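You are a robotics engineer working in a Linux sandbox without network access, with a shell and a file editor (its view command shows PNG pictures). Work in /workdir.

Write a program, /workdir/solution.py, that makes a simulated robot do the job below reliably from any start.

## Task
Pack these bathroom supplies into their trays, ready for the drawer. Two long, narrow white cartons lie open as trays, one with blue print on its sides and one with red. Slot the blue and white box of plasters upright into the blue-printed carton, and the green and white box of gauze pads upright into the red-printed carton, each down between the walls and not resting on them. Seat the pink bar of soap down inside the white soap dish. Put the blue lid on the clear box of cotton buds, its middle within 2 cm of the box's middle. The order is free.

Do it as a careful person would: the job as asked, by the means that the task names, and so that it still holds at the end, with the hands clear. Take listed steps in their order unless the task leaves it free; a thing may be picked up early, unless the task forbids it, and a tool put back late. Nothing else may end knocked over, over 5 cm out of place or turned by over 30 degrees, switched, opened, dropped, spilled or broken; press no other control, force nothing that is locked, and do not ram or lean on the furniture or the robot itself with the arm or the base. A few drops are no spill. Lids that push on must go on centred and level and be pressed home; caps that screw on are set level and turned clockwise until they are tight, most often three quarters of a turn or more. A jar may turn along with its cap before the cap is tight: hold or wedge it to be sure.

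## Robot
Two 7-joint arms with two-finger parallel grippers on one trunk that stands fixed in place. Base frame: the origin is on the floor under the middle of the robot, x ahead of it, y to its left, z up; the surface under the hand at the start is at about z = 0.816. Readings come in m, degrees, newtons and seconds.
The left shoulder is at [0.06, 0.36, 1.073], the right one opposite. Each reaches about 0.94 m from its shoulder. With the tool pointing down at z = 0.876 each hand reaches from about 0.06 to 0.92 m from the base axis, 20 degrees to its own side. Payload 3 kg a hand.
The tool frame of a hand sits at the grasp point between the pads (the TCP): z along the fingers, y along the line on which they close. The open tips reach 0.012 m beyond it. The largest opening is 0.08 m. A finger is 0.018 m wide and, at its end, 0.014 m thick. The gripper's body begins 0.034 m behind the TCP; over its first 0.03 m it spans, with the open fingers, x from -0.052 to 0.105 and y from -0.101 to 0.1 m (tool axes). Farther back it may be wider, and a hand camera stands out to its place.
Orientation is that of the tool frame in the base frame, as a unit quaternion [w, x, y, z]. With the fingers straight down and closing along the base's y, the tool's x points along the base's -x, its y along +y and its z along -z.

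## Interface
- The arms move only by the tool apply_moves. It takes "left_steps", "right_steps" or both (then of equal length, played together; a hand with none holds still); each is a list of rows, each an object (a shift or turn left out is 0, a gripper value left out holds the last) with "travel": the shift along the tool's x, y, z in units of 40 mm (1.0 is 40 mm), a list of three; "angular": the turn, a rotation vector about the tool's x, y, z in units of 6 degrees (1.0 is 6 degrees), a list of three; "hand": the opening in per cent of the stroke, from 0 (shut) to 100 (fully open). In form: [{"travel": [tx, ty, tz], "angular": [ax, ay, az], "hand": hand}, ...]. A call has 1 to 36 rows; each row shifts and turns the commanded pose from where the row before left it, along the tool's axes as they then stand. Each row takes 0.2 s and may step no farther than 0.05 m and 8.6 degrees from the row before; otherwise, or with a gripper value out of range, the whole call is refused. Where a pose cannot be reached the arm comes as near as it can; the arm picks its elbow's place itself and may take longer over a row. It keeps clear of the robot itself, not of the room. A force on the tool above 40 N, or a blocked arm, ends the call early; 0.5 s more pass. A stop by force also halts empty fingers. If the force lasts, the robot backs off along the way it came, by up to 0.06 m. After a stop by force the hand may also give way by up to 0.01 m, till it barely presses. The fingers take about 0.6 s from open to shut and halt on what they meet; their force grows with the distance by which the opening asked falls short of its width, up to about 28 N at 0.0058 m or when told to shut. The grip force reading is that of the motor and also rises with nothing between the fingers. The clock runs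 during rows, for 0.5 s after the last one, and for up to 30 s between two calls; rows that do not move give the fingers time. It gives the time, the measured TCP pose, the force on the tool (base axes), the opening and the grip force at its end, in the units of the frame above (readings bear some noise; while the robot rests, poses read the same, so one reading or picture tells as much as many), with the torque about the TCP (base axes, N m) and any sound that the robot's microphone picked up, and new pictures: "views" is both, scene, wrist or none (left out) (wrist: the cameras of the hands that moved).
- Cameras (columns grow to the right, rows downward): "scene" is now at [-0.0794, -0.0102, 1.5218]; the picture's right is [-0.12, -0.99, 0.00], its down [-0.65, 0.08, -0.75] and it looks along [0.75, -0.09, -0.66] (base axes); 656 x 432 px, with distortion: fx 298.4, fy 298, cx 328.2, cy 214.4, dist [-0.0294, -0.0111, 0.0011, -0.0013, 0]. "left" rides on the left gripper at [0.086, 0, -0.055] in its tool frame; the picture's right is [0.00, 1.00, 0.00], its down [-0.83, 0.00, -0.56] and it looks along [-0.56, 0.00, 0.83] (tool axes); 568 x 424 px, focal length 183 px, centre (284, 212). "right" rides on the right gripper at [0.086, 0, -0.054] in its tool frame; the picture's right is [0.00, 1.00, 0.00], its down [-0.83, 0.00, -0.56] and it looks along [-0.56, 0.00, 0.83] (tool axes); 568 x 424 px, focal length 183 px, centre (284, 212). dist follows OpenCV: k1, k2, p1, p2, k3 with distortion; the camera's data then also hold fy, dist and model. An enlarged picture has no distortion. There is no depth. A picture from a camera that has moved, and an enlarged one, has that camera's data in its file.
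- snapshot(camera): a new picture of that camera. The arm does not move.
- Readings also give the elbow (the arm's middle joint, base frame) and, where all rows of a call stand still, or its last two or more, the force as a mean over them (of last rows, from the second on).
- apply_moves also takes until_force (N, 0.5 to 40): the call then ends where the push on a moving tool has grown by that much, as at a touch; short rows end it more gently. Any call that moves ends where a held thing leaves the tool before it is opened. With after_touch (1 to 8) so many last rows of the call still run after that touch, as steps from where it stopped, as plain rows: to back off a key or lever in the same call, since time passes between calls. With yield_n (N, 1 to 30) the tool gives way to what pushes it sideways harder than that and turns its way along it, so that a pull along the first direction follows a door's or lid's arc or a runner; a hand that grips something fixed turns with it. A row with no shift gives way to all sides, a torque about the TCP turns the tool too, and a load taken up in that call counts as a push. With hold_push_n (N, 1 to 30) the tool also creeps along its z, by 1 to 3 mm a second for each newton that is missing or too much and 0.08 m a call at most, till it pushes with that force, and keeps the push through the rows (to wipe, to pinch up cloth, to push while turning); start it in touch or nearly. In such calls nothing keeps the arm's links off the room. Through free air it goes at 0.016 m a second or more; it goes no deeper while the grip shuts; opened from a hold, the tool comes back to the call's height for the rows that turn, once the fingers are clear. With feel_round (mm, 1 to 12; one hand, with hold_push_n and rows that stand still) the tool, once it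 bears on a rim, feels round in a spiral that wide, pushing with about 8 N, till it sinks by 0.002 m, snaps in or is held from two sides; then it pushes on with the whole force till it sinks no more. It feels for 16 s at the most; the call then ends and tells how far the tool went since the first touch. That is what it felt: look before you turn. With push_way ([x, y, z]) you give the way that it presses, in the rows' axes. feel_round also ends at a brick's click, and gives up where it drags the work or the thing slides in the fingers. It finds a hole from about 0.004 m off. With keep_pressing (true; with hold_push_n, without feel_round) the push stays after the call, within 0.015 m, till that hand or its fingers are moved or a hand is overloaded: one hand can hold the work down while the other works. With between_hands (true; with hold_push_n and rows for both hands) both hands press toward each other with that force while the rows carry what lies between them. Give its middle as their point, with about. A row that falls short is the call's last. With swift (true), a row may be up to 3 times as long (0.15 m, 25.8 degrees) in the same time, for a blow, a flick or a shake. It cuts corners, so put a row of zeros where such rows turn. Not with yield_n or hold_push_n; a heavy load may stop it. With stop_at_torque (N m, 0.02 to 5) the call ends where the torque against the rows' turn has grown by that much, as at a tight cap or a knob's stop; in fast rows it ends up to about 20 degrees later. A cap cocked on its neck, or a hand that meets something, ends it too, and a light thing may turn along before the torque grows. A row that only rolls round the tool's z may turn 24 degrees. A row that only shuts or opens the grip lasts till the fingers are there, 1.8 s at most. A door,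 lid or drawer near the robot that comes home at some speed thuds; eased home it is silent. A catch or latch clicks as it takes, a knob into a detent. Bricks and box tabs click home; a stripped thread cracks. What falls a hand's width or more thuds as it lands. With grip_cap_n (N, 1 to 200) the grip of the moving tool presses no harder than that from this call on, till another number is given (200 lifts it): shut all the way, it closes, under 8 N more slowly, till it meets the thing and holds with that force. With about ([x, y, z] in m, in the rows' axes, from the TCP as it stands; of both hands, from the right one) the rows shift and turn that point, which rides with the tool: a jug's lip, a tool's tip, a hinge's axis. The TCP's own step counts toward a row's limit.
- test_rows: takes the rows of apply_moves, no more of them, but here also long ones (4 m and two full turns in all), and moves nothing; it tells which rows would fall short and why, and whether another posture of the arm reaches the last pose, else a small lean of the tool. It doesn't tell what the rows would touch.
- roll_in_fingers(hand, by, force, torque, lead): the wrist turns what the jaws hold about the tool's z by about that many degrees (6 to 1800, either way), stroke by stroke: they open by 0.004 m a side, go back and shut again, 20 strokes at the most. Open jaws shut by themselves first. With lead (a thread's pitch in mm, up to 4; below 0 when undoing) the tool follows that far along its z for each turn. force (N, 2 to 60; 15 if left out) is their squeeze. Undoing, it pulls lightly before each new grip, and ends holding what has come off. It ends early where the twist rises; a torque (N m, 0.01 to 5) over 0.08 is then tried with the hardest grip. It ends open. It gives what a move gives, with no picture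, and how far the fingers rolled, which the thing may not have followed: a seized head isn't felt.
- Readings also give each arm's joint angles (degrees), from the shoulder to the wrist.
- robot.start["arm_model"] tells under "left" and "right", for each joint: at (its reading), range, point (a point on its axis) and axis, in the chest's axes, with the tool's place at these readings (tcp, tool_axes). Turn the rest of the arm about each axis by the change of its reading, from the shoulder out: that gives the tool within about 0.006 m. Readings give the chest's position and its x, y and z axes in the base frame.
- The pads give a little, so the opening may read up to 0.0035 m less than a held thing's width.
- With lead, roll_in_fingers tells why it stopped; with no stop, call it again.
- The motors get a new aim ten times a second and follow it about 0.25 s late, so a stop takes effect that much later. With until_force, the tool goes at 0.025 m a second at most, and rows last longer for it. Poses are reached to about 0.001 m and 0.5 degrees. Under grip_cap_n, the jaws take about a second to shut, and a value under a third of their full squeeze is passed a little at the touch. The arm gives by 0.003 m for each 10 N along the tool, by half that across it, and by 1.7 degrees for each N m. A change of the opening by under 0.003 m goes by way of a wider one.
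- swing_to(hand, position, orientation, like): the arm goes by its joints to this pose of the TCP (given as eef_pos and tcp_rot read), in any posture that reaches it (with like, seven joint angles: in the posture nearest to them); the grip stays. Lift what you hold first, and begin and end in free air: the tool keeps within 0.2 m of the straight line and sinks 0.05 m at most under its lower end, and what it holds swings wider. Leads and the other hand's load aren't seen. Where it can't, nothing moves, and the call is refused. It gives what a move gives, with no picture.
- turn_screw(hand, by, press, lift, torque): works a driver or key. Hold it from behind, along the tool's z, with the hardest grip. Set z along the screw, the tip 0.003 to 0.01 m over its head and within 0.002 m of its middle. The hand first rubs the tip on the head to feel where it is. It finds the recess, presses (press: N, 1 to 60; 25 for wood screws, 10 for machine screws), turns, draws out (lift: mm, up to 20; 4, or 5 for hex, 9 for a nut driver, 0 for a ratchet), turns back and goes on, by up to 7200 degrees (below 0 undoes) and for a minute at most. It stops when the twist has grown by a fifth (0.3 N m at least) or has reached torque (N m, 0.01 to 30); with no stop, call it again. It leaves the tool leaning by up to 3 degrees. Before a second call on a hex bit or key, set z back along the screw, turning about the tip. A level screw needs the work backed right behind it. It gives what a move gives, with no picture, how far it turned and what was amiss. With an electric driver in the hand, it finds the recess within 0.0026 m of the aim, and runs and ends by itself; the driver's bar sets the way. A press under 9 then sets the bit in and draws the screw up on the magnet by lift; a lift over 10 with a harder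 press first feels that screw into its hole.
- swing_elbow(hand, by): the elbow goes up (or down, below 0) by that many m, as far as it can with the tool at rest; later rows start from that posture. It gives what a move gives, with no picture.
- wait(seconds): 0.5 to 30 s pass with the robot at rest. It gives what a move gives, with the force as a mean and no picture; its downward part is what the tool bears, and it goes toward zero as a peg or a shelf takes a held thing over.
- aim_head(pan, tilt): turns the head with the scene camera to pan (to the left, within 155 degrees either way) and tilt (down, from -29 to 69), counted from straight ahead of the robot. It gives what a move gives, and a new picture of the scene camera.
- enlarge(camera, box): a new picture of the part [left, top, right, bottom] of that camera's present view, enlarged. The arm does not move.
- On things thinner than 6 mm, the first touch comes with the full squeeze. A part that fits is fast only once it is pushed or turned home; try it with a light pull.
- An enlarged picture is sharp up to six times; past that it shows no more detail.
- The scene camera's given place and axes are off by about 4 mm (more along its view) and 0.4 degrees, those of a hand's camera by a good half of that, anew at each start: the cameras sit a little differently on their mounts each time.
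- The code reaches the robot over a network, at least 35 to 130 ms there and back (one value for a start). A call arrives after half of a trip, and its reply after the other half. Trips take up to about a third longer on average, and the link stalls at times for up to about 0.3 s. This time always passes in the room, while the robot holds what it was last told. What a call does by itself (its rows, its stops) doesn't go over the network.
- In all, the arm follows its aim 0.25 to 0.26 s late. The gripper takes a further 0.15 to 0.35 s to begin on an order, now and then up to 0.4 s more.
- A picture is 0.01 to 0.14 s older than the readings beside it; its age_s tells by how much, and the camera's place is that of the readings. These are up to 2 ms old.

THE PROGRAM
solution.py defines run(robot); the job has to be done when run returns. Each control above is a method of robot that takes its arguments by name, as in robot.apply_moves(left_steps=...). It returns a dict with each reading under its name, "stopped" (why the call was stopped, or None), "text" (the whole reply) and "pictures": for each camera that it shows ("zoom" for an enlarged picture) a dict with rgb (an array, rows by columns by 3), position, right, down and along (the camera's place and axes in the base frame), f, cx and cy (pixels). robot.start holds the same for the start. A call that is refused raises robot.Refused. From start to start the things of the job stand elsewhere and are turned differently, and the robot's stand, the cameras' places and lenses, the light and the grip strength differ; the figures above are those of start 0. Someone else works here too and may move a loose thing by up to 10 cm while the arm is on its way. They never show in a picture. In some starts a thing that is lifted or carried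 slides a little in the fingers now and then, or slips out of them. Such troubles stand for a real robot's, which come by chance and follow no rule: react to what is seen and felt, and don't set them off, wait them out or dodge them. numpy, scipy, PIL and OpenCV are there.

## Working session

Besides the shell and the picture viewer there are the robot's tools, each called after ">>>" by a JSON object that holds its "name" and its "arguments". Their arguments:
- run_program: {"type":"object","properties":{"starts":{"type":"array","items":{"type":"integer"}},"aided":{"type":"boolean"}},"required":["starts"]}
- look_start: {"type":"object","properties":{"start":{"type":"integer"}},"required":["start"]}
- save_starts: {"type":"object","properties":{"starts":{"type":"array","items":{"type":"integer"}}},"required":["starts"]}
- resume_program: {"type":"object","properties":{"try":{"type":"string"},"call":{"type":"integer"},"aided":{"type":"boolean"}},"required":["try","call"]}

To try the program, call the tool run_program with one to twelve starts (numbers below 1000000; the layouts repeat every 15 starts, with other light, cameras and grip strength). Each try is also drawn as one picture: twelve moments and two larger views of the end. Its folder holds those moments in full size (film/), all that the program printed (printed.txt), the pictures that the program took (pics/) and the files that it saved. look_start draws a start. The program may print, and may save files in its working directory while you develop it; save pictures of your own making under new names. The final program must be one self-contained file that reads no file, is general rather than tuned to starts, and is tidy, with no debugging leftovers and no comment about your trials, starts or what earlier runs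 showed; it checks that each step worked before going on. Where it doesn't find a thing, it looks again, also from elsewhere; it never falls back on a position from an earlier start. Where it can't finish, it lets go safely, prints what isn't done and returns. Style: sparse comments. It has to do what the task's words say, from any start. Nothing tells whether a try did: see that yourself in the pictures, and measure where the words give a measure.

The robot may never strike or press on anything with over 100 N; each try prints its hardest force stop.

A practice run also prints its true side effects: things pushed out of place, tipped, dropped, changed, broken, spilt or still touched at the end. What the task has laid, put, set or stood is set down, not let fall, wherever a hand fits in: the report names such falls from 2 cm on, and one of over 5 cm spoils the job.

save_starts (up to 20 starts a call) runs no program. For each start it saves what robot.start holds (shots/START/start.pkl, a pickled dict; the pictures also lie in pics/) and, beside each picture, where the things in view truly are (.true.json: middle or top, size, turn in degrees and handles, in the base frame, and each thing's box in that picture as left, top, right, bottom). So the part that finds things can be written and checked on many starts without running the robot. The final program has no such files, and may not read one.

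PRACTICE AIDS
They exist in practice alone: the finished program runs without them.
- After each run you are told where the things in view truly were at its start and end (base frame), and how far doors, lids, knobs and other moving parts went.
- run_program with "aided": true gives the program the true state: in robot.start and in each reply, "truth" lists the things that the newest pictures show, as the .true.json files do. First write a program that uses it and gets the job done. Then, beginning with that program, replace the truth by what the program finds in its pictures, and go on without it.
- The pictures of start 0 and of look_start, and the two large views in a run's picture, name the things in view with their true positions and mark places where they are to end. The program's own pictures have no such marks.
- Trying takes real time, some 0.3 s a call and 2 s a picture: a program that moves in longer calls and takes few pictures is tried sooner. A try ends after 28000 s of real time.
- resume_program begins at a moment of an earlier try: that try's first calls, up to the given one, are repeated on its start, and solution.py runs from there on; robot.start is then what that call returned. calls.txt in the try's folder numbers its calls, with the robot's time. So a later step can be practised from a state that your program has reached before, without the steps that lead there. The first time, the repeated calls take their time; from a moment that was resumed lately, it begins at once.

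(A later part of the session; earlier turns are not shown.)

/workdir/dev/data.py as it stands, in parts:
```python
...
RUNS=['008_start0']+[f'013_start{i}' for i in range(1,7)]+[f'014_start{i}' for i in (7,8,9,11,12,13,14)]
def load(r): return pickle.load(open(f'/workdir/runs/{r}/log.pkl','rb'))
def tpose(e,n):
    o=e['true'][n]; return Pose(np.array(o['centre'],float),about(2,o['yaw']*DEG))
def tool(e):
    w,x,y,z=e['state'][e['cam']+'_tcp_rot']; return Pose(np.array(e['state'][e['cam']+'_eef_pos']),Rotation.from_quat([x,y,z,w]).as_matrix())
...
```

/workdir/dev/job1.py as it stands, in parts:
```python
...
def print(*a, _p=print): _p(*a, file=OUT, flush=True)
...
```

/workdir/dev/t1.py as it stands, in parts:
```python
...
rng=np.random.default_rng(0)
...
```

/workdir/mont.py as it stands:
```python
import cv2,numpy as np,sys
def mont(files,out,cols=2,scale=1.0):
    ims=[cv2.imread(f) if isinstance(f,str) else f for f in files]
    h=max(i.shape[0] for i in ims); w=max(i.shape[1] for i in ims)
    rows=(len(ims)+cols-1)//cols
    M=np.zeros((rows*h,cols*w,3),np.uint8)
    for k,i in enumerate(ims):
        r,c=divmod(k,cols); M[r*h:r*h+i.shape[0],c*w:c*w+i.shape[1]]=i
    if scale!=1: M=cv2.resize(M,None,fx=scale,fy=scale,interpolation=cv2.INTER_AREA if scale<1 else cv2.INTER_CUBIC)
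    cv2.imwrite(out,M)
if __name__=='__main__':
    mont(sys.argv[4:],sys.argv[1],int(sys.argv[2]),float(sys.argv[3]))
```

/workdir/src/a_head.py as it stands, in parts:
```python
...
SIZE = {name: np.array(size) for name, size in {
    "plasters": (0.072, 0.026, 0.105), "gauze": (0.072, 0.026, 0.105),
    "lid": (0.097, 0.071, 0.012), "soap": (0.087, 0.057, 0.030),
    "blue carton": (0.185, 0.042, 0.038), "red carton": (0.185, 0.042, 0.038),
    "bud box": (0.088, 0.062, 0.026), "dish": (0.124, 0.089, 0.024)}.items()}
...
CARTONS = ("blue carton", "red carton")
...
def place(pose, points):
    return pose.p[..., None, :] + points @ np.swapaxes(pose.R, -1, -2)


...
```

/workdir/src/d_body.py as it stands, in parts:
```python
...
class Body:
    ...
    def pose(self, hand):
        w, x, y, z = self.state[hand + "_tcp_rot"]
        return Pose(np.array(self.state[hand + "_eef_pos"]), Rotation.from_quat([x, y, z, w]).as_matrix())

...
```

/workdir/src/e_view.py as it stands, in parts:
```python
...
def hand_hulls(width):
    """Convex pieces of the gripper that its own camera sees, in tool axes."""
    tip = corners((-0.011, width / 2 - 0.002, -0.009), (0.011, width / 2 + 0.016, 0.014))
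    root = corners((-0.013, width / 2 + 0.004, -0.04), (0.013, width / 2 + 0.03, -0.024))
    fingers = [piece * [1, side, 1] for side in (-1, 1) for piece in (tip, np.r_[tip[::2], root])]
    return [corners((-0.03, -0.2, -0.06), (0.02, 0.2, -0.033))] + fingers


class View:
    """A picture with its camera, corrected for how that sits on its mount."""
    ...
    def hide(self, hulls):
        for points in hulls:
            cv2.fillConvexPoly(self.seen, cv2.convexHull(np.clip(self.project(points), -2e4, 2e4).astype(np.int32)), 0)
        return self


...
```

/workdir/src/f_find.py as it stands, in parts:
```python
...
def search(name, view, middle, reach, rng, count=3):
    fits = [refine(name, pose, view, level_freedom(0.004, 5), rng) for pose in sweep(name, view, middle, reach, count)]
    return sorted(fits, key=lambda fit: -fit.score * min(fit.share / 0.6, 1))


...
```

```bash
cd /workdir && cat dev/job1.py build.sh; cat dev/data.py
```

```text
# aided first version: truth for places, same pictures as the final one
import pickle, time
OUT = open('out.txt', 'w')
def print(*a, _p=print): _p(*a, file=OUT, flush=True)
np.set_printoptions(precision=4, suppress=True, linewidth=200)
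NAMES = {'box of plasters': 'plasters', 'box of gauze pads': 'gauze', 'cotton bud box lid': 'lid', 'bar of soap': 'soap', 'cotton bud box': 'bud box', 'soap dish': 'dish'}
LOG = []; TAG = ['']; TRUE = {}
_call = Body.call
def call(self, control, **a):
    r = _call(self, control, **a)
    for o in r.get('truth') or []:
        n = NAMES.get(o['name'])
        if o['name'] == 'toothpaste box' and 'centre' in o:
            c = np.array(o['centre']); cs = [k for k in CARTONS if k in TRUE]
            if len(cs) == 2: n = min(cs, key=lambda k: np.linalg.norm(np.array(TRUE[k]['centre']) - c))
            else: n = 'blue carton' if c[1] > -0.1 else 'red carton'
        if n and ('centre' in o or n == 'dish'):
            if n == 'dish' and 'centre' not in o: o = dict(o, centre=[*o['top'][:2], 0.828])
            if n in TRUE and np.linalg.norm(np.array(TRUE[n]['centre']) - o['centre']) > 0.0025 and n != HELD[0]: print('   MOVED', n, TRUE[n]['centre'], TRUE[n]['yaw'], '->', o['centre'], o['yaw'], o.get('tilt'), 'at', TAG[0], self.state['time'])
            TRUE[n] = dict(o, seen=len(LOG))
    for cam, p in (r.get('pictures') or {}).items():
        cam = a.get('camera', cam)
        LOG.append(dict(tag=TAG[0], cam=cam, pic=p, fix=self.fixes[cam].copy(), true=dict(TRUE), state={k: v for k, v in self.state.items() if k not in ('pictures', 'text', 'arm_model', 'truth')}))
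    if r.get('stopped'): print('   stop', TAG[0], r['stopped'][:150])
    return r
Body.call = call
HELD = [None]
def true(n):
    o = TRUE[n]; return Pose(np.array(o['centre'], float), about(2, o['yaw'] * DEG))
def outline(name, pose, margin=0.0):
    return place(pose, corners(-SIZE[name] / 2 - [margin, margin, 0], SIZE[name] / 2 + [margin, margin, 0]))
def mirrored(way): return way * [1, -1, 1, -1, -1, 1] + [0, 0, 0, 2 * np.pi, 0, 0]

class Packer:
    def __init__(self, robot):
        self.body = Body(robot); self.rng = np.random.default_rng(0); self.table = 0.816; self.things = {}
        right = np.array([0.36, -0.58, self.table + 0.38, np.pi, 0, 0])
        self.parks = {'right': right, 'left': mirrored(right)}
    def park(self, hand):
        b = self.body; way = self.parks[hand]
        if np.linalg.norm(b.pose(hand).p - way[:3]) < 0.02: return
        b.swing(hand, way, b.arms[hand].solve(way_pose(way[None]), np.zeros(1))[0][0])
    def survey(self):
        b = self.body; TAG[0] = 'survey'
        for h in HANDS: self.park(h)
        b.aim_head(-12, 47); TAG[0] = 'tile'
        for c in ((0.42, 0.15), (0.42, -0.17), (0.42, -0.47), (0.77, 0.02), (0.77, -0.3)):
            b.view('scene', corners((c[0] - 0.17, c[1] - 0.18, self.table + 0.02), (c[0] + 0.17, c[1] + 0.18, self.table + 0.02)))
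    def calibrate(self):
        b = self.body; spot = np.array([0.44, -0.42, self.table]); pics = {h: [] for h in HANDS}
        for yaw, lx, ly, at in ((180, 0, 0, (.086, 0, .28)), (180, 0, 0, (.06, .09, .2)), (180, 0, -22, (.03, 0, .2)), (260, 0, 0, (-.01, 0, .18)), (270, 22, 0, (.086, 0, .24)), (340, 0, 0, (0, 0, .2))):
            way = np.r_[0, 0, 0, np.radians([yaw, lx, ly])]; way[:3] = spot - way_pose(way).R @ at
            b.go_both({'right': [way], 'left': [mirrored(way)]})
            for h in HANDS:
                TAG[0] = 'cal ' + h; s = spot * [1, -b.arms[h].side, 1]
                pics[h].append(b.picture(h, corners(s - [0.06, 0.06, 0], s + [0.06, 0.06, 0])))
        b.go_both({h: [self.parks[h]] for h in HANDS})
        for h in HANDS:
            b.fixes[h], t, n = calibrate(pics[h], spot * [1, -b.arms[h].side, 1]); print('cal', h, b.fixes[h][:3] * 1e3, b.fixes[h][3:] / DEG, t, n)
    def locate(self, name, hand, tag, margin=0.025):
        TAG[0] = tag + ' ' + name
        pose = self.things.get(name) or true(name)
        self.body.view(hand, outline(name, pose, margin))
        if TRUE[name]['seen'] != len(LOG) - 1: TAG[0] = 'wide ' + name; self.body.view(hand)
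        new = true(name)
        self.things[name] = Pose(new.p, about(2, heading(pose.R) + wrap(heading(new.R) - heading(pose.R), np.pi)))
        return self.things[name]
    def above(self, name, tag='above'):
        b = self.body; p = (self.things.get(name) or true(name)).p; hand = 'left' if p[1] > 0.04 and p[0] < 0.6 else 'right'
        self.park(HANDS[hand == 'right']); arm = b.arms[hand]
        reach = p[:2] + [0.02, 0] - arm.shoulder[:2]; far = np.linalg.norm(reach)
        way = np.r_[arm.shoulder[:2] + reach * np.clip(far, 0.34, 0.64) / far, self.table + HIGH, np.pi, 0, 0]; way[0] = min(way[0], 0.66)
        b.go(hand, way); self.locate(name, hand, tag, 0.04)
    def scan(self):
        b = self.body; self.park('left'); cloud = []; TAG[0] = 'scan'
        for y in (0.0, -0.28):
            views = []
            for dx, dy in ((0, 0.05), (0.045, 0), (0, 0), (-0.045, 0), (0, -0.05)):
                b.go('right', np.array([0.64 + dx, y + dy, self.table + 0.314, np.pi, 0, 0]))
                views.append(b.view('right').hide([place(b.pose('right'), h) for h in hand_hulls(b.width('right'))]))
            cloud.append(stereo(views[2], [views[i] for i in (0, 4, 1, 3)]))
        cloud = np.concatenate(cloud); cloud = cloud[cKDTree(cloud).query_ball_point(cloud, 0.007, return_length=True) >= 8]
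        high = cloud[(cloud[:, 2] > self.table + 0.06) & (np.abs(cloud[:, 1] + 0.15) < 0.5)]
        self.wall = np.percentile(high[:, 0], 90); print('wall', self.wall, np.percentile(high[:, 0], [80, 95, 98]), len(cloud))
        keep = (cloud[:, 2] > self.table + 0.008) & (cloud[:, 2] < self.table + HIGH - 0.03) & (cloud[:, 0] < self.wall - 0.02)
        for n, p in self.things.items():
            keep &= (np.abs(place(inverse(p), cloud)) > SIZE[n] / 2 + 0.013).any(1)
        self.cloud = cloud[keep]
    def rooms(self, name, hand):
        b = self.body; other = b.arms[HANDS[hand == 'right']]
        q = other.solve(way_pose(self.parks[other.hand][None]), np.zeros(1))[0]
        F = [clutter_field(self.cloud, [outline(n, p) for n, p in self.things.items() if n not in skip], self.table) for skip in ((), (name,), (name, HOME[name]))]
        return F + [bulk_field(other.balls(other.frames(q))[0], other.radii, [a.shoulder for a in b.arms.values()], self.wall, self.table)]
    def plan(self, name):
        b = self.body; plans = []
        for hand in HANDS:
            arm = b.arms[hand]
            if max(np.linalg.norm((self.things[n].p - arm.shoulder)[:2]) for n in (name, HOME[name])) > 0.9: continue
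            P = Planner(arm, name, self.rooms(name, hand), self.table, self.rng)
            P.cost = P.plan_job(b.joints(hand), self.things[name], self.things[HOME[name]], 4 if name == 'soap' else 2); plans.append(P)
        P = min(plans, key=lambda P: P.cost); r = P.run
        print('plan', name, P.arm.hand, 'cost %.1f gap %.0f grip %.0f strain %.2f' % (P.cost, r.gap[0] * 1e3, r.grip_gap[0] * 1e3, r.strain[0]), (P.pick_genes[[1, 2, 4]] / DEG).round(), (P.carry_genes[2:4] / DEG).round())
        return P
    def show(self, hand, tag, way=None):
        b = self.body; s = b.state
        print('  ', tag, 't', s['time'], 'err', None if way is None else ((b.pose(hand).p - way[:3]) * 1e3).round(1), 'F', s[hand + '_force'], 'w', s[hand + '_grip_width'])
    def in_hand(self, name, hand, held, tag):
        b = self.body; TAG[0] = tag + ' ' + name
        b.view(hand, outline(name, compose(b.pose(hand), held), 0.008))
        t = compose(inverse(b.pose(hand)), true(name)); print('   in hand', tag, ((t.p - held.p) * 1e3).round(1), 'yaw', round(wrap(heading(true(name).R) - heading(compose(b.pose(hand), held).R), np.pi) / DEG, 1), 'tilt', TRUE[name].get('tilt'))
        return Pose(t.p, held.R)
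    def pack(self, P):
        b = self.body; hand, name, s = P.arm.hand, P.name, P.style; home = HOME[name]
        self.park(HANDS[hand == 'right'])
        entry, over, hover, grasp = P.approach; TAG[0] = 'approach ' + name
        b.grip(hand, s.opening); b.swing(hand, entry, P.q_entry)
        print('   like', np.degrees(b.joints(hand) - P.q_entry).round(0))
        b.go(hand, over, hover); was = self.things[name]
        thing = self.locate(name, hand, 'hover')
        if np.linalg.norm(thing.p - was.p) > 0.012:
            TAG[0] = 'wide ' + name; b.view(hand); b.go(hand, over, entry); self.park(hand); self.things[name] = true(name); self.above(name); raise Setback('moved')
        tool, held = P.grasp(thing, P.pick_genes[None]); held = Pose(held.p[0], held.R[0]); grasp = pose_way(tool, hover[3])[0]
        b.go(hand, raised(grasp, 0.035), pace=0.01); TAG[0] = 'descend ' + name
        if b.feel(hand, grasp, 5):
            self.show(hand, 'touched', grasp); b.go(hand, hover); self.locate(name, hand, 'hover'); b.go(hand, over, entry); raise Setback('touched')
        self.show(hand, 'down', grasp); HELD[0] = name
        b.grip(hand, 0, 15 if name in BOXES else 22); self.show(hand, 'gripped', grasp)
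        if b.width(hand) < SIZE[name][1] - 0.008:
            b.grip(hand, s.opening); b.go(hand, hover); self.locate(name, hand, 'hover'); b.go(hand, over, entry); raise Setback('missed')
        self.in_hand(name, hand, held, 'gripped')
        try:
            TAG[0] = 'lift ' + name; b.go(hand, raised(grasp, 0.012), pace=0.006)
            held = self.in_hand(name, hand, held, 'lifted')
            for _ in range(3):
                path = P.plan_carry(b.joints(hand), b.way(hand), held, self.things[home])
                if path is None: print('   unsound', P.run.gap, P.run.grip_gap, P.run.strain, P.run.miss); raise Setback('no carry')
                TAG[0] = 'carry ' + name; b.go(hand, *path[:-1], pace=0.025); was = self.things[home]
                new = self.locate(home, hand, 'drop')
                held = self.in_hand(name, hand, held, 'carried')
                if np.linalg.norm(new.p - was.p) < 0.005: break
                TAG[0] = 'wide ' + home; b.view(hand)
                P.clutter, P.at_thing, P.at_home, P.bulk = self.rooms(name, hand)
            g = P.carry_genes.copy(); g[0] = 0
            seat = P.seat(new, held, g[None], b.way(hand)[3])[0]
            near = raised(seat, s.drop - 0.012); TAG[0] = 'seat ' + name
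            if name == 'lid':
                near, *hook = P.plan_hook(b.joints(hand), b.way(hand, seat[3]), held, seat)
                b.go(hand, near, pace=0.005)
                if not b.play({hand: hook}, 0.002, until_force=4): b.feel(hand, raised(hook[-1], -0.01), 5, 0.002)
            else:
                b.go(hand, near, pace=0.005); self.show(hand, 'near', near)
                b.feel(hand, raised(seat, -0.008 * (name != 'soap')), 3.5, 0.003)
            self.show(hand, 'touch', seat)
            self.in_hand(name, hand, held, 'touch')
        except Setback as e:
            print('   LOST?', e, b.width(hand)); TAG[0] = 'lost ' + name; b.call('wait', seconds=1); b.view(hand); print('  ', TRUE[name])
            if b.width(hand) > 0.01: raise
            HELD[0] = None; b.grip(hand, 0.08); b.go(hand, raised(b.way(hand), 0.05)); self.things[name] = true(name)
            b.go(hand, *P.plan_leave(b.joints(hand), b.way(hand), b.width(hand))); self.park(hand); self.above(name, 'fallen')
            raise
        b.grip(hand, b.width(hand) + (0.01 if name == 'soap' else 0.025)); self.show(hand, 'opened', seat)
        b.go(hand, raised(b.way(hand), s.drop), pace=0.01)
        self.things[name] = compose(way_pose(seat), held); self.locate(name, hand, 'after'); HELD[0] = None
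        print('   RESULT', name, ((true(name).p - true(home).p) @ true(home).R * 1e3).round(1), round(wrap(heading(true(name).R) - heading(true(home).R), np.pi) / DEG), 'tilt', TRUE[name].get('tilt'), 'z', true(name).p[2])
        P.clutter = self.rooms(name, hand)[0]
        b.go(hand, *P.plan_leave(b.joints(hand), b.way(hand), b.width(hand))); self.park(hand)

def run(robot):
    k = Packer(robot)
    try:
        k.survey(); k.calibrate()
        for n in sorted(SIZE, key=lambda n: (true(n).p[0] > 0.6, -true(n).p[1])): k.above(n)
        k.scan()
        todo = ['soap', 'lid', 'gauze', 'plasters']
        for _ in range(9):
            if not todo: break
            for name in todo:
                P = k.plan(name)
                if np.isfinite(P.cost) and (name != 'lid' or P.run.gap[0] > 0.006 or len(todo) == 1): break
            if not np.isfinite(P.cost): break
            try: k.pack(P); todo.remove(name)
            except Setback as e:
                print('SETBACK', e)
                if HELD[0] and k.body.width(P.arm.hand) > 0.01 and k.body.state[P.arm.hand + '_finger_force'] > 10: break
                HELD[0] = None
                if (TRUE[name].get('tilt') or 0) > 30: todo.remove(name)
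        else: pass
        if not HELD[0]:
            k.body.grip('left', 0.08); k.body.grip('right', 0.08)
            for n in ('plasters', 'gauze', 'lid', 'soap'): k.above(n, 'final')
            k.survey()
        print('END', [(n, ((true(n).p - true(h).p) @ true(h).R * 1e3).round().tolist(), TRUE[n].get('tilt')) for n, h in HOME.items()])
    finally:
        pickle.dump(LOG, open('log.pkl', 'wb'))
#!/bin/bash
# usage: build.sh parts...
cd /workdir; for f in "$@"; do cat $f; echo; done | python3 -c "
import sys,re
s=sys.stdin.read(); s=re.sub(r'\n{4,}','\n\n\n',s).rstrip('\n')+'\n'; open('solution.py','w').write(s)"
python3 -m py_compile solution.py && wc -l solution.py
import sys,pickle,glob,time,os
sys.path.insert(0,'/workdir'); sys.path.insert(0,'/workdir/dev')
from mont import mont
def parts(*names): return ''.join(open(f'/workdir/src/{n}.py').read() for n in names)
exec(parts('a_head','b_arm','c_plan','e_view'))
np.set_printoptions(precision=2,suppress=True,linewidth=200)
RUNS=['008_start0']+[f'013_start{i}' for i in range(1,7)]+[f'014_start{i}' for i in (7,8,9,11,12,13,14)]
def load(r): return pickle.load(open(f'/workdir/runs/{r}/log.pkl','rb'))
def tpose(e,n):
    o=e['true'][n]; return Pose(np.array(o['centre'],float),about(2,o['yaw']*DEG))
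def tool(e):
    w,x,y,z=e['state'][e['cam']+'_tcp_rot']; return Pose(np.array(e['state'][e['cam']+'_eef_pos']),Rotation.from_quat([x,y,z,w]).as_matrix())
def put(im,t):
    im=np.ascontiguousarray(im); cv2.putText(im,t,(3,14),0,0.5,(0,255,255),1); return im
```

```bash
cd /workdir && cat dev/t1.py dev/t2.py dev/t3.py dev/vl.py dev/p1.py dev/lay.py mont.py; ls runs; ls runs/014_start7; cat runs/014_start7/out.txt; cat runs/014_start7/printed.txt | head -40
```

```text
exec(open('/workdir/dev/data.py').read()); exec(parts('f_find'))
rng=np.random.default_rng(0)
def err(n,p,t):
    d=(p.p-t.p)@t.R*1e3; return np.r_[d[:2],wrap(heading(p.R)-heading(t.R),2*np.pi if n in BOXES else np.pi)/DEG]
def mk(e,n,held=None):
    v=View(e['pic'],e['fix'])
    if e['cam']!='scene': v.hide([place(tool(e),h) for h in hand_hulls(e['state'][e['cam']+'_grip_width'])])
    v.hide([outline(b,tpose(e,b),0.003) for b in BOXES if b!=n and b!=held and n not in BOXES and b in e['true']])
    if held: v.hide([outline(held,tpose(e,held),0.003)])
    return v
if __name__=='__main__':
  kinds=sys.argv[1].split(','); names=sys.argv[2].split(',') if len(sys.argv)>2 else list(SIZE); R={}
  for r in RUNS:
    for i,e in enumerate(load(r)):
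        kind,_,n=e['tag'].partition(' ')
        if kind not in kinds or n not in names: continue
        t=tpose(e,n); held={h:k for k,h in HOME.items()}[n] if kind=='drop' else None
        v=mk(e,n,held); t0=time.time()
        if kind in('above','final'): F=search(n,v,t.p+[0.013,-0.011,0],0.05,rng)
        else: F=[refine(n,nudged(t,np.array([0.002,-0.002,0,0,0,2*DEG])),v,level_freedom(0.005,5),rng)]
        far=[f.score for f in F[1:] if np.linalg.norm(f.pose.p-F[0].pose.p)>0.01]
        R.setdefault((kind,n),[]).append(np.r_[err(n,F[0].pose,t),F[0].score,F[0].share,max(far+[0]),time.time()-t0,RUNS.index(r),i])
  for k,a in R.items():
    a=np.array(a); print(k,'mean',a[:,:3].mean(0),'sd',a[:,:3].std(0),'max',np.abs(a[:,:3]).max(0),'score %.2f..%.2f share %.2f rival %.2f t %.1f'%(a[:,3].min(),a[:,3].max(),a[:,4].min(),a[:,5].max(),a[:,6].mean()))
    if os.environ.get('V'): print(a)
exec(open('/workdir/dev/t1.py').read().split("if __name__")[0])
Z={n:0.816+SIZE[n][2]/2 for n in SIZE}
names=sys.argv[1].split(','); last=len(sys.argv)>2
for n in names:
  rows=[]
  for r in RUNS:
    L=load(r); T=[e for e in L if e['tag']=='tile']; T=T[-5:] if last else T[:5]; F=[]; t0=time.time(); ref=T[-1] if last else L[25]
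    for e in T:
        v=View(e['pic']); 
        if n not in BOXES: v.hide([outline(b,tpose(ref,b),0.004) for b in BOXES])
        z=0.816+SEATED[n] if last and n in SEATED else Z[n]
        F+=search(n,v,v.hit(np.array(v.seen.shape[::-1])/2,z),0.22,rng,3)
    F.sort(key=lambda f:-f.score*min(f.share/0.6,1)); ts=[tpose(ref,k) for k in (CARTONS if 'carton' in n else [n])]
    d=np.array([[np.linalg.norm((f.pose.p-t.p)[:2]) for t in ts] for f in F]); S=np.array([f.score*min(f.share/0.6,1) for f in F])
    good=[S[d[:,k]<0.022].max(initial=0) for k in range(len(ts))]; bad=np.where(d.min(1)>0.05,S,0); k=bad.argmax()
    rows.append(f"{r[-2:]}:{'/'.join('%.2f'%g for g in good)}|{bad[k]:.2f}"+(f"@{F[k].pose.p[:2]}" if bad[k]>min(good)-0.1 else '')+f" e{d[0].min()*1e3:.0f}")
  print(n,'t %.1f'%(time.time()-t0),'; '.join(rows))
exec(open('/workdir/dev/t1.py').read().split("if __name__")[0])
for r in RUNS:
    L=load(r); ref=L[25]; out=[]
    for n in CARTONS:
        t=tpose(ref,n); F=[]
        for e in L[1:4]:
            v=View(e['pic']); v.hide([outline(b,tpose(ref,b),0.012) for b in BOXES])
            f=search(n,v,t.p,0.03,rng,1)[0]; F.append((f.share*f.score,f,v))
        _,f,v=max(F,key=lambda a:a[0]); h=print_hues(f.pose,v)
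        e=[e for e in L if e['tag']=='above '+n][0]; h2=print_hues(t,mk(e,n))
        out.append(f"{n[:4]} n{len(h)} {np.percentile(h,[0.5,99.5])} {np.mean(h>0.1)*100:.1f}/{np.mean(h<-0.1)*100:.1f} hand n{len(h2)} {np.percentile(h2,[0.5,99.5])}")
    print(r[-2:],' | '.join(out))
# usage: vl.py cols scale run:tag[#k],tag ...
import sys,pickle,glob; sys.path.insert(0,'.')
from mont import mont
import cv2
ims=[]
for a in sys.argv[3:]:
    r,t=a.split(':'); L=pickle.load(open(glob.glob(f'runs/{r}')[0]+'/log.pkl','rb'))
    for tag in t.split(','):
        tag,_,k=tag.partition('#')
        E=[(int(tag),L[int(tag)])] if tag.isdigit() else [(i,e) for i,e in enumerate(L) if e['tag']==tag]
        for i,e in ([E[int(k)]] if k else E):
            im=e['pic']['rgb'][...,::-1].copy(); cv2.putText(im,f"{r[-3:]} {i} {e['tag']}",(3,20),0,0.7,(0,255,255),2); ims.append(im)
mont(ims,'view/a.png',int(sys.argv[1]),float(sys.argv[2]))
import sys,time,pickle; sys.path.insert(0,'dev')
exec(''.join(open(f'src/{n}.py').read() for n in('a_head','b_arm','c_plan')))
import lay
np.set_printoptions(precision=2,suppress=True,linewidth=200)
NAMES={'plasters':'box of plasters','gauze':'box of gauze pads','lid':'cotton bud box lid','soap':'bar of soap','blue carton':'cb','red carton':'cr','bud box':'cotton bud box','dish':'soap dish'}
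def world(i):
    T=lay.things(i); off=np.array([*lay.OFF[i%15],0]); th={}
    for n,k in NAMES.items():
        o=T.get(k) or dict(centre=off+[0.47,0.08 if k=='cb' else -0.2,0],yaw=-90); c=o.get('centre',o.get('top'))
        th[n]=Pose(np.array([c[0],c[1],0.816+SIZE[n][2]/2]),about(2,o['yaw']*DEG))
    pts=[]
    for x,y,r,z in lay.CYL:
        g=np.mgrid[-0.12:0.12:0.003,-0.12:0.12:0.003].reshape(2,-1).T; g=g[np.hypot(*g.T)<r+0.005]
        pts.append(np.c_[g+[x,y],np.full(len(g),z+0.003)]+off)
    return th,np.concatenate(pts),1.04+off[0]
def solids(th,skip): return [place(p,corners(-SIZE[n]/2,SIZE[n]/2)) for n,p in th.items() if n not in skip]
if __name__=='__main__':
  for i in map(int,sys.argv[2:]):
    st=pickle.load(open(f'shots/{i}/start.pkl','rb')); arms={h:Arm(h,st) for h in HANDS}; th,cloud,wall=world(i); rng=np.random.default_rng(0)
    park={h:a.solve(way_pose(np.array([[0.36,0.58*a.side,1.2,np.pi,0,0]])),np.zeros(1))[0] for h,a in arms.items()}
    for name in sys.argv[1].split(','):
        t=time.time(); F=[clutter_field(cloud,solids(th,s),0.816) for s in((),(name,),(name,HOME[name]))]; t1=time.time()-t
        for h,o in(HANDS,HANDS[::-1]):
            if max(np.linalg.norm((th[n].p-arms[h].shoulder)[:2]) for n in(name,HOME[name]))>0.9: continue
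            t=time.time(); bulk=bulk_field(arms[o].balls(arms[o].frames(park[o]))[0],arms[o].radii,[a.shoulder for a in arms.values()],wall,0.816)
            P=Planner(arms[h],name,F+[bulk],0.816,rng); c=P.plan_job(park[h][0],th[name],th[HOME[name]],4 if name=='soap' else 1); r=P.run
            print(i,name,h[0],'cost %.1f gap %.0f grip %.0f strain %.2f miss %.1f'%(c,r.gap[0]*1e3,r.grip_gap[0]*1e3,r.strain[0],r.miss[0]*1e3),'pitch/roll',(P.pick_genes[[1,2,4]]/DEG).round(),'sw %.2f'%P.pick_genes[5],'tilt',(P.carry_genes[2:4]/DEG).round(),'lift',P.carry_genes[[4,7]].clip(0),'t %.1f %.1f'%(t1,time.time()-t))
import json,pickle,numpy as np
OFF={0:(0,0),1:(.05,-.1),2:(0,-.1),3:(.05,-.05),4:(0,0),5:(0,-.05),6:(0,.05),7:(.05,0),8:(0,0),9:(0,.05),10:(-.05,-.05),11:(0,-.05),12:(-.05,-.1),13:(0,-.1),14:(.05,-.1)}
CYL=[(0.75,-0.23,0.014,0.96),(0.75,-0.23,0.008,1.031),(0.82,0.1,0.039,0.916),(0.78,0.23,0.04,0.908),(0.97,-0.07,0.03,0.872),(0.99,0.05,0.025,0.988),(0.97,0.17,0.04,1.032),(0.87,-0.31,0.035,0.85),(0.788,-0.549,0.1,0.88),(0.59,-0.43,0.04,0.858),(0.6,-0.3,0.02,0.835)]
def things(i):
    out={}
    for c in('scene','left','right'):
        for o in json.load(open(f'shots/{i}/pics/000_{c}.true.json'))['things']:
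            if o['name']=='toothpaste box':
                if 'centre' in o: out['cb' if o['centre'][1]-OFF[i%15][1]>-0.06 else 'cr']=o
            elif o['name']=='soap dish': out.setdefault('soap dish',o)
            else: out[o['name']]=o
    return out
def sdf(B,off):
    B=B-[off[0],off[1],0]; d=np.minimum(1.03-B[...,0],np.hypot(np.maximum(0.88-B[...,0],0),np.maximum(1.19-B[...,2],0)))
    for x,y,r,z in CYL:
        d=np.minimum(d,np.hypot(np.maximum(np.hypot(B[...,0]-x,B[...,1]-y)-r,0),np.maximum(B[...,2]-z,0)))
    return d
import cv2,numpy as np,sys
def mont(files,out,cols=2,scale=1.0):
    ims=[cv2.imread(f) if isinstance(f,str) else f for f in files]
    h=max(i.shape[0] for i in ims); w=max(i.shape[1] for i in ims)
    rows=(len(ims)+cols-1)//cols
    M=np.zeros((rows*h,cols*w,3),np.uint8)
    for k,i in enumerate(ims):
        r,c=divmod(k,cols); M[r*h:r*h+i.shape[0],c*w:c*w+i.shape[1]]=i
    if scale!=1: M=cv2.resize(M,None,fx=scale,fy=scale,interpolation=cv2.INTER_AREA if scale<1 else cv2.INTER_CUBIC)
    cv2.imwrite(out,M)
if __name__=='__main__':
    mont(sys.argv[4:],sys.argv[1],int(sys.argv[2]),float(sys.argv[3]))
002_start0
003_start0
004_start0
005_start0
006_start0
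007_start0
007_start10
007_start7
008_start0
009_start0
010_start0
011_start0
012_start0
013_start1
013_start2
013_start3
013_start4
013_start5
013_start6
013_start7
014_start10
014_start11
014_start12
014_start13
014_start14
014_start7
014_start8
014_start9
calls.txt
film
film.png
log.pkl
out.txt
pics
printed.txt
solution.py
cal right [-1.1171 -1.3704 -4.6629] [-0.1191 -0.1693 -0.0868] 0.8158084433407958 385
cal left [ 1.4256 -2.3008 -2.7024] [ 0.0468 -0.2129 -0.1298] 0.8163980499842921 531
wall 1.0972963988495976 [1.0827 1.1017 1.1046] 101366
plan soap right cost 8.1 gap 27 grip -5 strain 0.25 [17.  0. -2.] [-19.   2.]
   like [-3.  0.  3.  0.  1. -0. -0.]
   down t 89.5 err [ 0.6 -0.5 -0.7] F [-0.5, 0.7, -0.2] w 0.0802
   gripped t 91.5 err [ 0.6 -0.5 -0.7] F [0.1, -0.2, -0.1] w 0.0542
   in hand gripped [-0.2 -0.5 -0.8] yaw 1.3 tilt 2
   in hand lifted [-0.8 -0.3 -0.5] yaw 1.3 tilt 2
   in hand carried [0.1 0.1 0.1] yaw 0.6 tilt 18
   near t 104.5 err [ 0.6 -0.6 -0.9] F [0.0, -0.8, -1.6] w 0.0542
   touch t 108.5 err [-0.1  0.1  0.6] F [0.0, -0.3, -1.0] w 0.0539
   in hand touch [-0.3  0.3  2.3] yaw 0.3 tilt 14
   opened t 110.4 err [0.1 0.  1.1] F [1.0, -0.3, 0.7] w 0.0636
   RESULT soap [-0.3 -6.7 12. ] 1 tilt 0 z 0.84
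plan lid right cost 0.9 gap 26 grip 17 strain 0.00 [1. 0. 0.] [0. 0.]
   like [ 0. -0. -0.  0. -0. -0. -0.]
   down t 135.6 err [0.5 0.5 0.6] F [-0.3, 0.2, -1.1] w 0.08
   gripped t 137.4 err [0.5 0.5 0.6] F [0.0, -0.8, -0.1] w 0.0706
   in hand gripped [0.5 0.5 0.6] yaw 0.0 tilt 0
   in hand lifted [0.6 0.2 0.8] yaw 0.0 tilt 0
   in hand carried [ 0.1  0.2 -0.3] yaw 0.2 tilt 0
   stop seat lid stopped in row 5 (right hand): the force on the tool changed by as much as was asked; the commanded pose now lies on the row's line, as far along as t
   touch t 151.9 err [-2.2 -2.  -0.1] F [-0.8, 0.0, 0.3] w 0.0706
   in hand touch [-0.  -0.2 -0.1] yaw 0.0 tilt 0
   opened t 153.8 err [-2.1 -1.9 -0.1] F [0.3, 0.5, 0.7] w 0.0801
   RESULT lid [-0. -1. 11.] 0 tilt 0 z 0.84
plan gauze right cost 0.6 gap 50 grip 15 strain 0.00 [0. 0. 0.] [0. 0.]
   like [-4.  0.  4. -0.  0.  0. -0.]
   down t 176.3 err [ 0.   1.1 -0.1] F [0.5, 0.5, 0.5] w 0.0559
   gripped t 178.8 err [0.1 1.1 0.1] F [1.1, -0.3, -0.3] w 0.0252
   in hand gripped [-0.1 -0.  -0.9] yaw 0.1 tilt 1
   in hand lifted [-0.2  0.4 -0.1] yaw 0.1 tilt 1
   stop carry gauze stopped in row 8 (right hand): the held thing left the tool; the commanded pose is now the measured one
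   LOST? the right hand did not arrive (stopped in row 8 (right hand): the held thing left the tool; the commanded pose is now the measured one) 0.0
   {'name': 'box of gauze pads', 'centre': [0.399, 0.063, 0.868], 'size': [0.072, 0.026, 0.105], 'yaw': 18.0, 'tilt': 0, 'foot_top_z': [0.816, 0.921], 'seen': 53}
SETBACK the right hand did not arrive (stopped in row 8 (right hand): the held thing left the tool; the commanded pose is now the measured one)
plan gauze left cost 0.6 gap 50 grip 15 strain 0.00 [0. 0. 0.] [0. 0.]
   like [-0.  0.  0. -0.  0.  0.  0.]
   down t 212.1 err [ 0.   0.2 -0.1] F [-0.2, -0.6, 0.0] w 0.056
   gripped t 214.7 err [0.  0.2 0. ] F [-0.7, 0.2, 0.2] w 0.0254
   in hand gripped [-0.1 -0.3 -1. ] yaw -0.1 tilt 0
   in hand lifted [ 0.5 -0.3 -0.3] yaw -0.1 tilt 0
   in hand carried [-0.2  0.2 -0.9] yaw -0.2 tilt 0
   near t 223.5 err [ 0.4 -0.6 -0.7] F [0.0, -0.4, -0.2] w 0.0254
   stop seat gauze stopped in row 17 (left hand): the force on the tool changed by as much as was asked; the commanded pose now lies on the row's line, as far along as t
   touch t 227.5 err [ 0.8 -1.1  0.5] F [-0.4, -0.2, 0.8] w 0.0254
   in hand touch [0.1 0.1 0. ] yaw -0.2 tilt 0
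   opened t 229.3 err [ 0.8 -1.1  0.5] F [-0.2, 0.2, -0.7] w 0.0504
   RESULT gauze [ 0.  1. 36.] 0 tilt 0 z 0.871
plan plasters left cost 0.6 gap 50 grip 12 strain 0.00 [0. 0. 0.] [0. 0.]
   like [ 0.  0. -0. -0. -0.  0.  0.]
   down t 251.1 err [-0.5  0.1  0.1] F [0.5, 0.6, 0.2] w 0.0563
   gripped t 253.5 err [-0.8  0.2  0.2] F [-0.3, 0.0, 0.3] w 0.0253
   in hand gripped [-0.5  0.4 -0.8] yaw 0.4 tilt 0
   in hand lifted [-0.9 -0.1 -0.1] yaw -0.1 tilt 0
   in hand carried [ 0.9 -0.3 -0.8] yaw 0.8 tilt 0
   near t 260.3 err [0.2 0.1 0.7] F [1.0, 1.1, 0.3] w 0.0253
   stop seat plasters stopped in row 16 (left hand): the force on the tool changed by as much as was asked; the commanded pose now lies on the row's line, as far along as t
   touch t 264.1 err [ 0.3 -0.2  0.8] F [-0.9, -0.1, 0.0] w 0.0253
   in hand touch [-0.8  0.5  0.3] yaw 0.3 tilt 0
   opened t 266.0 err [ 0.2 -0.3  0.8] F [0.4, 0.0, -0.9] w 0.0505
   RESULT plasters [-12.5   1.2  36. ] 0 tilt 0 z 0.871
END [('lid', [-0.0, -1.0, 11.0], 0), ('plasters', [-12.0, 1.0, 36.0], 0), ('gauze', [0.0, 1.0, 36.0], 0), ('soap', [-0.0, -7.0, 12.0], 0)]
```

View /workdir/start0/pics/000_scene.png

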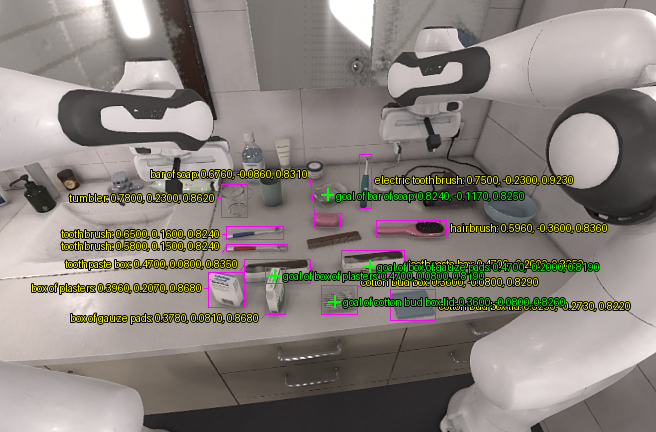

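```bash
cd /workdir && python3 dev/vl.py 4 0.62 "014_start7:hover gauze#0,gripped gauze#0,lifted gauze#0,drop red carton,carried gauze,touch gauze,after gauze,final gauze,hover lid,gripped lid,lifted lid,drop bud box,touch lid,after lid,final lid,lost gauze"
```

```text
(no output)
```

View /workdir/view/a.png

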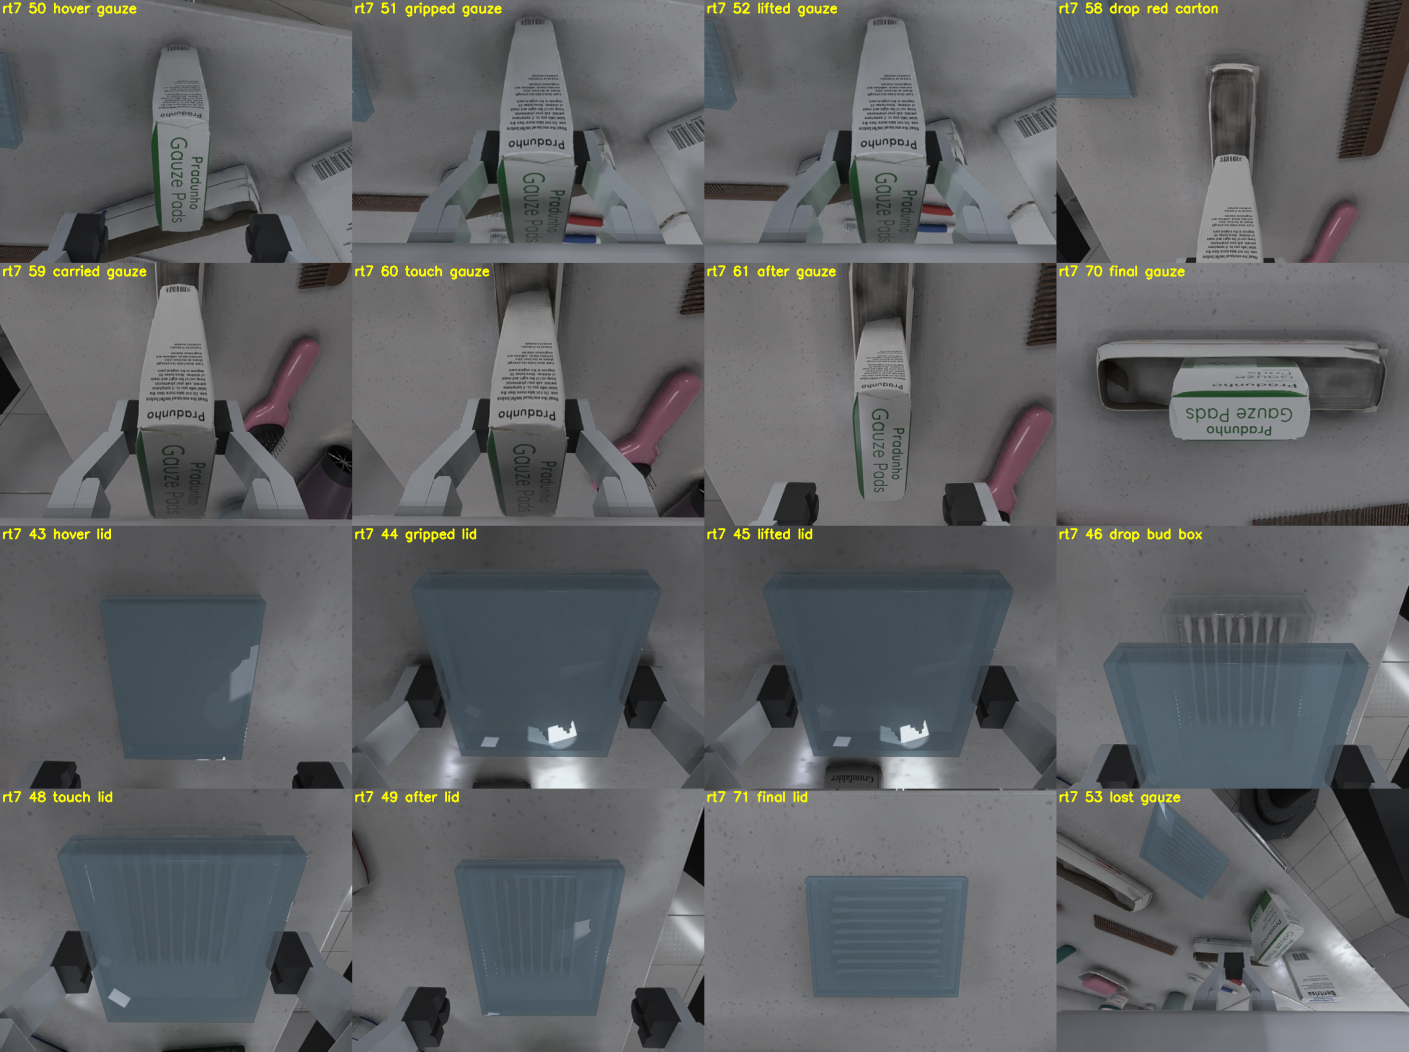

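```bash
cd /workdir && cat > dev/t4.py <<'E'
exec(open('/workdir/dev/t1.py').read().split("if __name__")[0])
# false scores in hand views from above
R={}
for r in RUNS[::2]:
    L=load(r); ref=L[25]
    for e in L:
        kind,_,m=e['tag'].partition(' ')
        if kind not in('above','scan') or (kind=='scan' and rng.random()<0.8): continue
        for n in SIZE:
            if n=='red carton': continue
            v=View(e['pic'],e['fix']); v.hide([place(tool(e),h) for h in hand_hulls(0.08)])
            z=0.816+SIZE[n][2]/2
            c=np.r_[tpose(ref,m).p[:2],z] if m else np.r_[tool(e).p[:2]+[0.05,0],z]
            for f in search(n,v,c,0.05 if m else 0.2,rng,2):
                d=min(np.linalg.norm((f.pose.p-tpose(ref,k).p)[:2]) for k in (CARTONS if 'carton' in n else [n]))
                if f.share>0.6: R.setdefault((n,kind,d<0.012),[]).append((round(f.score,2),m,round(d*1e3)))
for k in sorted(R):
    a=sorted(R[k]); print(k,len(a),a[:4] if k[2] else a[-5:])
E
timeout 570 python3 dev/t4.py
```

```text
('blue carton', 'above', np.False_) 92 [(np.float64(0.52), 'red carton', 13), (np.float64(0.53), 'red carton', 15), (np.float64(0.57), 'red carton', 13), (np.float64(0.58), 'blue carton', 20), (np.float64(0.63), 'red carton', 29)]
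('blue carton', 'above', np.True_) 20 [(np.float64(0.55), 'red carton', 11), (np.float64(0.58), 'blue carton', 9), (np.float64(0.59), 'red carton', 1), (np.float64(0.6), 'red carton', 2)]
('blue carton', 'scan', np.False_) 24 [(np.float64(0.62), '', 156), (np.float64(0.62), '', 165), (np.float64(0.62), '', 166), (np.float64(0.62), '', 169), (np.float64(0.66), '', 159)]
('blue carton', 'scan', np.True_) 2 [(np.float64(0.68), '', 1), (np.float64(0.79), '', 1)]
('bud box', 'above', np.False_) 105 [(np.float64(0.6), 'bud box', 17), (np.float64(0.61), 'bud box', 17), (np.float64(0.65), 'bud box', 18), (np.float64(0.67), 'bud box', 16), (np.float64(0.7), 'bud box', 13)]
('bud box', 'above', np.True_) 7 [(np.float64(0.73), 'bud box', 2), (np.float64(0.85), 'bud box', 2), (np.float64(0.86), 'bud box', 1), (np.float64(0.86), 'bud box', 2)]
('bud box', 'scan', np.False_) 26 [(np.float64(0.44), '', 233), (np.float64(0.44), '', 402), (np.float64(0.46), '', 416), (np.float64(0.47), '', 425), (np.float64(0.58), '', 399)]
('dish', 'above', np.False_) 105 [(np.float64(0.36), 'dish', 24), (np.float64(0.38), 'dish', 12), (np.float64(0.39), 'dish', 23), (np.float64(0.41), 'dish', 22), (np.float64(0.44), 'dish', 23)]
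('dish', 'above', np.True_) 7 [(np.float64(0.71), 'dish', 1), (np.float64(0.72), 'dish', 1), (np.float64(0.72), 'dish', 2), (np.float64(0.74), 'dish', 2)]
('dish', 'scan', np.False_) 15 [(np.float64(0.26), '', 26), (np.float64(0.27), '', 22), (np.float64(0.27), '', 24), (np.float64(0.28), '', 396), (np.float64(0.32), '', 24)]
('dish', 'scan', np.True_) 11 [(np.float64(0.27), '', 1), (np.float64(0.35), '', 1), (np.float64(0.37), '', 3), (np.float64(0.4), '', 2)]
('gauze', 'above', np.False_) 96 [(np.float64(0.55), 'plasters', 125), (np.float64(0.56), 'plasters', 142), (np.float64(0.58), 'plasters', 124), (np.float64(0.59), 'gauze', 14), (np.float64(0.61), 'plasters', 124)]
('gauze', 'above', np.True_) 8 [(np.float64(0.57), 'gauze', 4), (np.float64(0.58), 'gauze', 9), (np.float64(0.77), 'gauze', 1), (np.float64(0.79), 'gauze', 0)]
('gauze', 'scan', np.False_) 26 [(np.float64(0.5), '', 337), (np.float64(0.5), '', 353), (np.float64(0.52), '', 131), (np.float64(0.52), '', 165), (np.float64(0.57), '', 153)]
('lid', 'above', np.False_) 100 [(np.float64(0.32), 'soap', 369), (np.float64(0.33), 'soap', 376), (np.float64(0.41), 'plasters', 641), (np.float64(0.42), 'lid', 14), (np.float64(0.43), 'lid', 13)]
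('lid', 'above', np.True_) 12 [(np.float64(0.42), 'lid', 10), (np.float64(0.43), 'lid', 8), (np.float64(0.44), 'lid', 10), (np.float64(0.44), 'lid', 10)]
('lid', 'scan', np.False_) 26 [(np.float64(0.29), '', 422), (np.float64(0.29), '', 493), (np.float64(0.3), '', 490), (np.float64(0.32), '', 474), (np.float64(0.33), '', 473)]
('plasters', 'above', np.False_) 97 [(np.float64(0.51), 'plasters', 17), (np.float64(0.52), 'plasters', 17), (np.float64(0.57), 'gauze', 151), (np.float64(0.6), 'gauze', 117), (np.float64(0.6), 'gauze', 132)]
('plasters', 'above', np.True_) 8 [(np.float64(0.55), 'plasters', 10), (np.float64(0.82), 'plasters', 1), (np.float64(0.83), 'plasters', 0), (np.float64(0.86), 'plasters', 0)]
('plasters', 'scan', np.False_) 23 [(np.float64(0.44), '', 471), (np.float64(0.45), '', 454), (np.float64(0.48), '', 473), (np.float64(0.49), '', 161), (np.float64(0.51), '', 486)]
('soap', 'above', np.False_) 99 [(np.float64(0.25), 'soap', 13), (np.float64(0.25), 'soap', 17), (np.float64(0.26), 'soap', 12), (np.float64(0.26), 'soap', 13), (np.float64(0.27), 'soap', 15)]
('soap', 'above', np.True_) 8 [(np.float64(0.32), 'soap', 8), (np.float64(0.7), 'soap', 1), (np.float64(0.71), 'soap', 1), (np.float64(0.72), 'soap', 1)]
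('soap', 'scan', np.False_) 18 [(np.float64(0.31), '', 335), (np.float64(0.31), '', 375), (np.float64(0.32), '', 326), (np.float64(0.32), '', 328), (np.float64(0.32), '', 373)]
('soap', 'scan', np.True_) 8 [(np.float64(0.46), '', 1), (np.float64(0.5), '', 1), (np.float64(0.51), '', 1), (np.float64(0.55), '', 1)]
```

```bash
cd /workdir && timeout 570 python3 dev/t1.py above,hover,drop,after,final
```

```text
('above', 'plasters') mean [ 0.65 -0.42 -0.06] sd [1.78 0.49 0.52] max [5.25 1.06 1.4 ] score 0.72..0.93 share 1.00 rival 0.63 t 0.2
('above', 'gauze') mean [ 0.07 -0.53 -0.04] sd [1.25 0.45 0.31] max [3.22 1.39 0.59] score 0.56..0.86 share 1.00 rival 0.59 t 0.2
('above', 'blue carton') mean [ 0.1   0.32 -0.1 ] sd [0.48 0.49 0.22] max [0.98 1.09 0.66] score 0.63..0.83 share 1.00 rival 0.69 t 0.2
('above', 'bud box') mean [ 0.31  0.81 -0.04] sd [1.09 0.63 0.32] max [1.89 1.93 0.6 ] score 0.74..0.92 share 1.00 rival 0.70 t 0.3
('above', 'red carton') mean [-1.4  -1.05  0.32] sd [0.63 0.64 0.15] max [2.25 2.07 0.47] score 0.59..0.78 share 1.00 rival 0.64 t 0.2
('above', 'lid') mean [-0.   -0.29 -0.  ] sd [0.58 0.59 0.1 ] max [1.25 1.33 0.17] score 0.79..0.83 share 1.00 rival 0.45 t 0.1
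('above', 'soap') mean [ 0.   -0.15 -0.07] sd [0.78 0.49 0.41] max [1.43 0.99 0.72] score 0.70..0.75 share 1.00 rival 0.28 t 0.2
('above', 'dish') mean [-0.07 -0.25 -0.  ] sd [1.12 1.25 0.31] max [2.91 2.19 0.61] score 0.71..0.83 share 1.00 rival 0.44 t 0.2
('hover', 'soap') mean [ 0.17 -0.15 -0.51] sd [0.93 0.55 0.75] max [1.79 1.34 1.59] score 0.66..0.74 share 1.00 rival 0.00 t 0.0
('drop', 'dish') mean [ 0.07 -0.37  0.29] sd [1.19 1.04 0.96] max [2.4  2.12 2.18] score 0.73..0.95 share 0.25 rival 0.00 t 0.1
('after', 'soap') mean [ 0.66  0.08 -0.2 ] sd [0.89 0.79 0.63] max [2.04 1.99 1.2 ] score 0.71..0.77 share 1.00 rival 0.00 t 0.0
('hover', 'lid') mean [-0.35 -0.41  0.07] sd [0.68 0.59 0.21] max [1.3  1.83 0.5 ] score 0.75..0.82 share 0.55 rival 0.00 t 0.0
('drop', 'bud box') mean [-0.79  0.79  0.03] sd [2.34 0.72 1.76] max [5.94 2.09 4.22] score 0.55..0.94 share 0.17 rival 0.00 t 0.1
('after', 'lid') mean [-0.05 -0.2   0.05] sd [0.64 0.56 0.2 ] max [1.32 1.51 0.47] score 0.79..0.82 share 1.00 rival 0.00 t 0.0
('hover', 'gauze') mean [ 0.12 -0.57  0.38] sd [1.52 0.56 0.56] max [3.68 1.48 1.3 ] score 0.48..0.81 share 1.00 rival 0.00 t 0.0
('drop', 'red carton') mean [-1.39  0.11  1.5 ] sd [0.51 1.5  0.98] max [2.17 2.51 3.52] score 0.55..0.91 share 0.33 rival 0.00 t 0.0
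('after', 'gauze') mean [-0.05 -0.41  0.13] sd [2.5  0.57 0.4 ] max [4.5  1.48 0.81] score 0.36..0.77 share 1.00 rival 0.00 t 0.0
('hover', 'plasters') mean [-0.36 -0.59 -0.22] sd [1.3  0.43 0.67] max [2.25 1.33 1.35] score 0.59..0.86 share 1.00 rival 0.00 t 0.0
('drop', 'blue carton') mean [0.39 0.05 0.18] sd [0.61 0.88 0.93] max [1.22 1.81 2.47] score 0.44..0.93 share 0.26 rival 0.00 t 0.0
('after', 'plasters') mean [-0.35 -0.21  0.04] sd [1.51 0.46 0.6 ] max [2.56 0.84 1.1 ] score 0.52..0.80 share 1.00 rival 0.00 t 0.0
('final', 'plasters') mean [-0.   -0.36 -0.18] sd [0.61 0.61 0.25] max [1.13 1.09 0.78] score 0.69..0.94 share 1.00 rival 0.78 t 0.2
('final', 'gauze') mean [-0.31 -0.3  -0.05] sd [0.63 0.71 0.25] max [1.41 1.45 0.52] score 0.63..0.86 share 1.00 rival 0.66 t 0.2
('final', 'lid') mean [-0.05 -0.18  0.06] sd [0.59 0.48 0.18] max [1.01 1.06 0.51] score 0.81..0.85 share 1.00 rival 0.45 t 0.2
('final', 'soap') mean [ 0.45  0.03 -0.13] sd [0.99 0.51 0.75] max [2.03 1.28 1.7 ] score 0.66..0.75 share 1.00 rival 0.32 t 0.2
```

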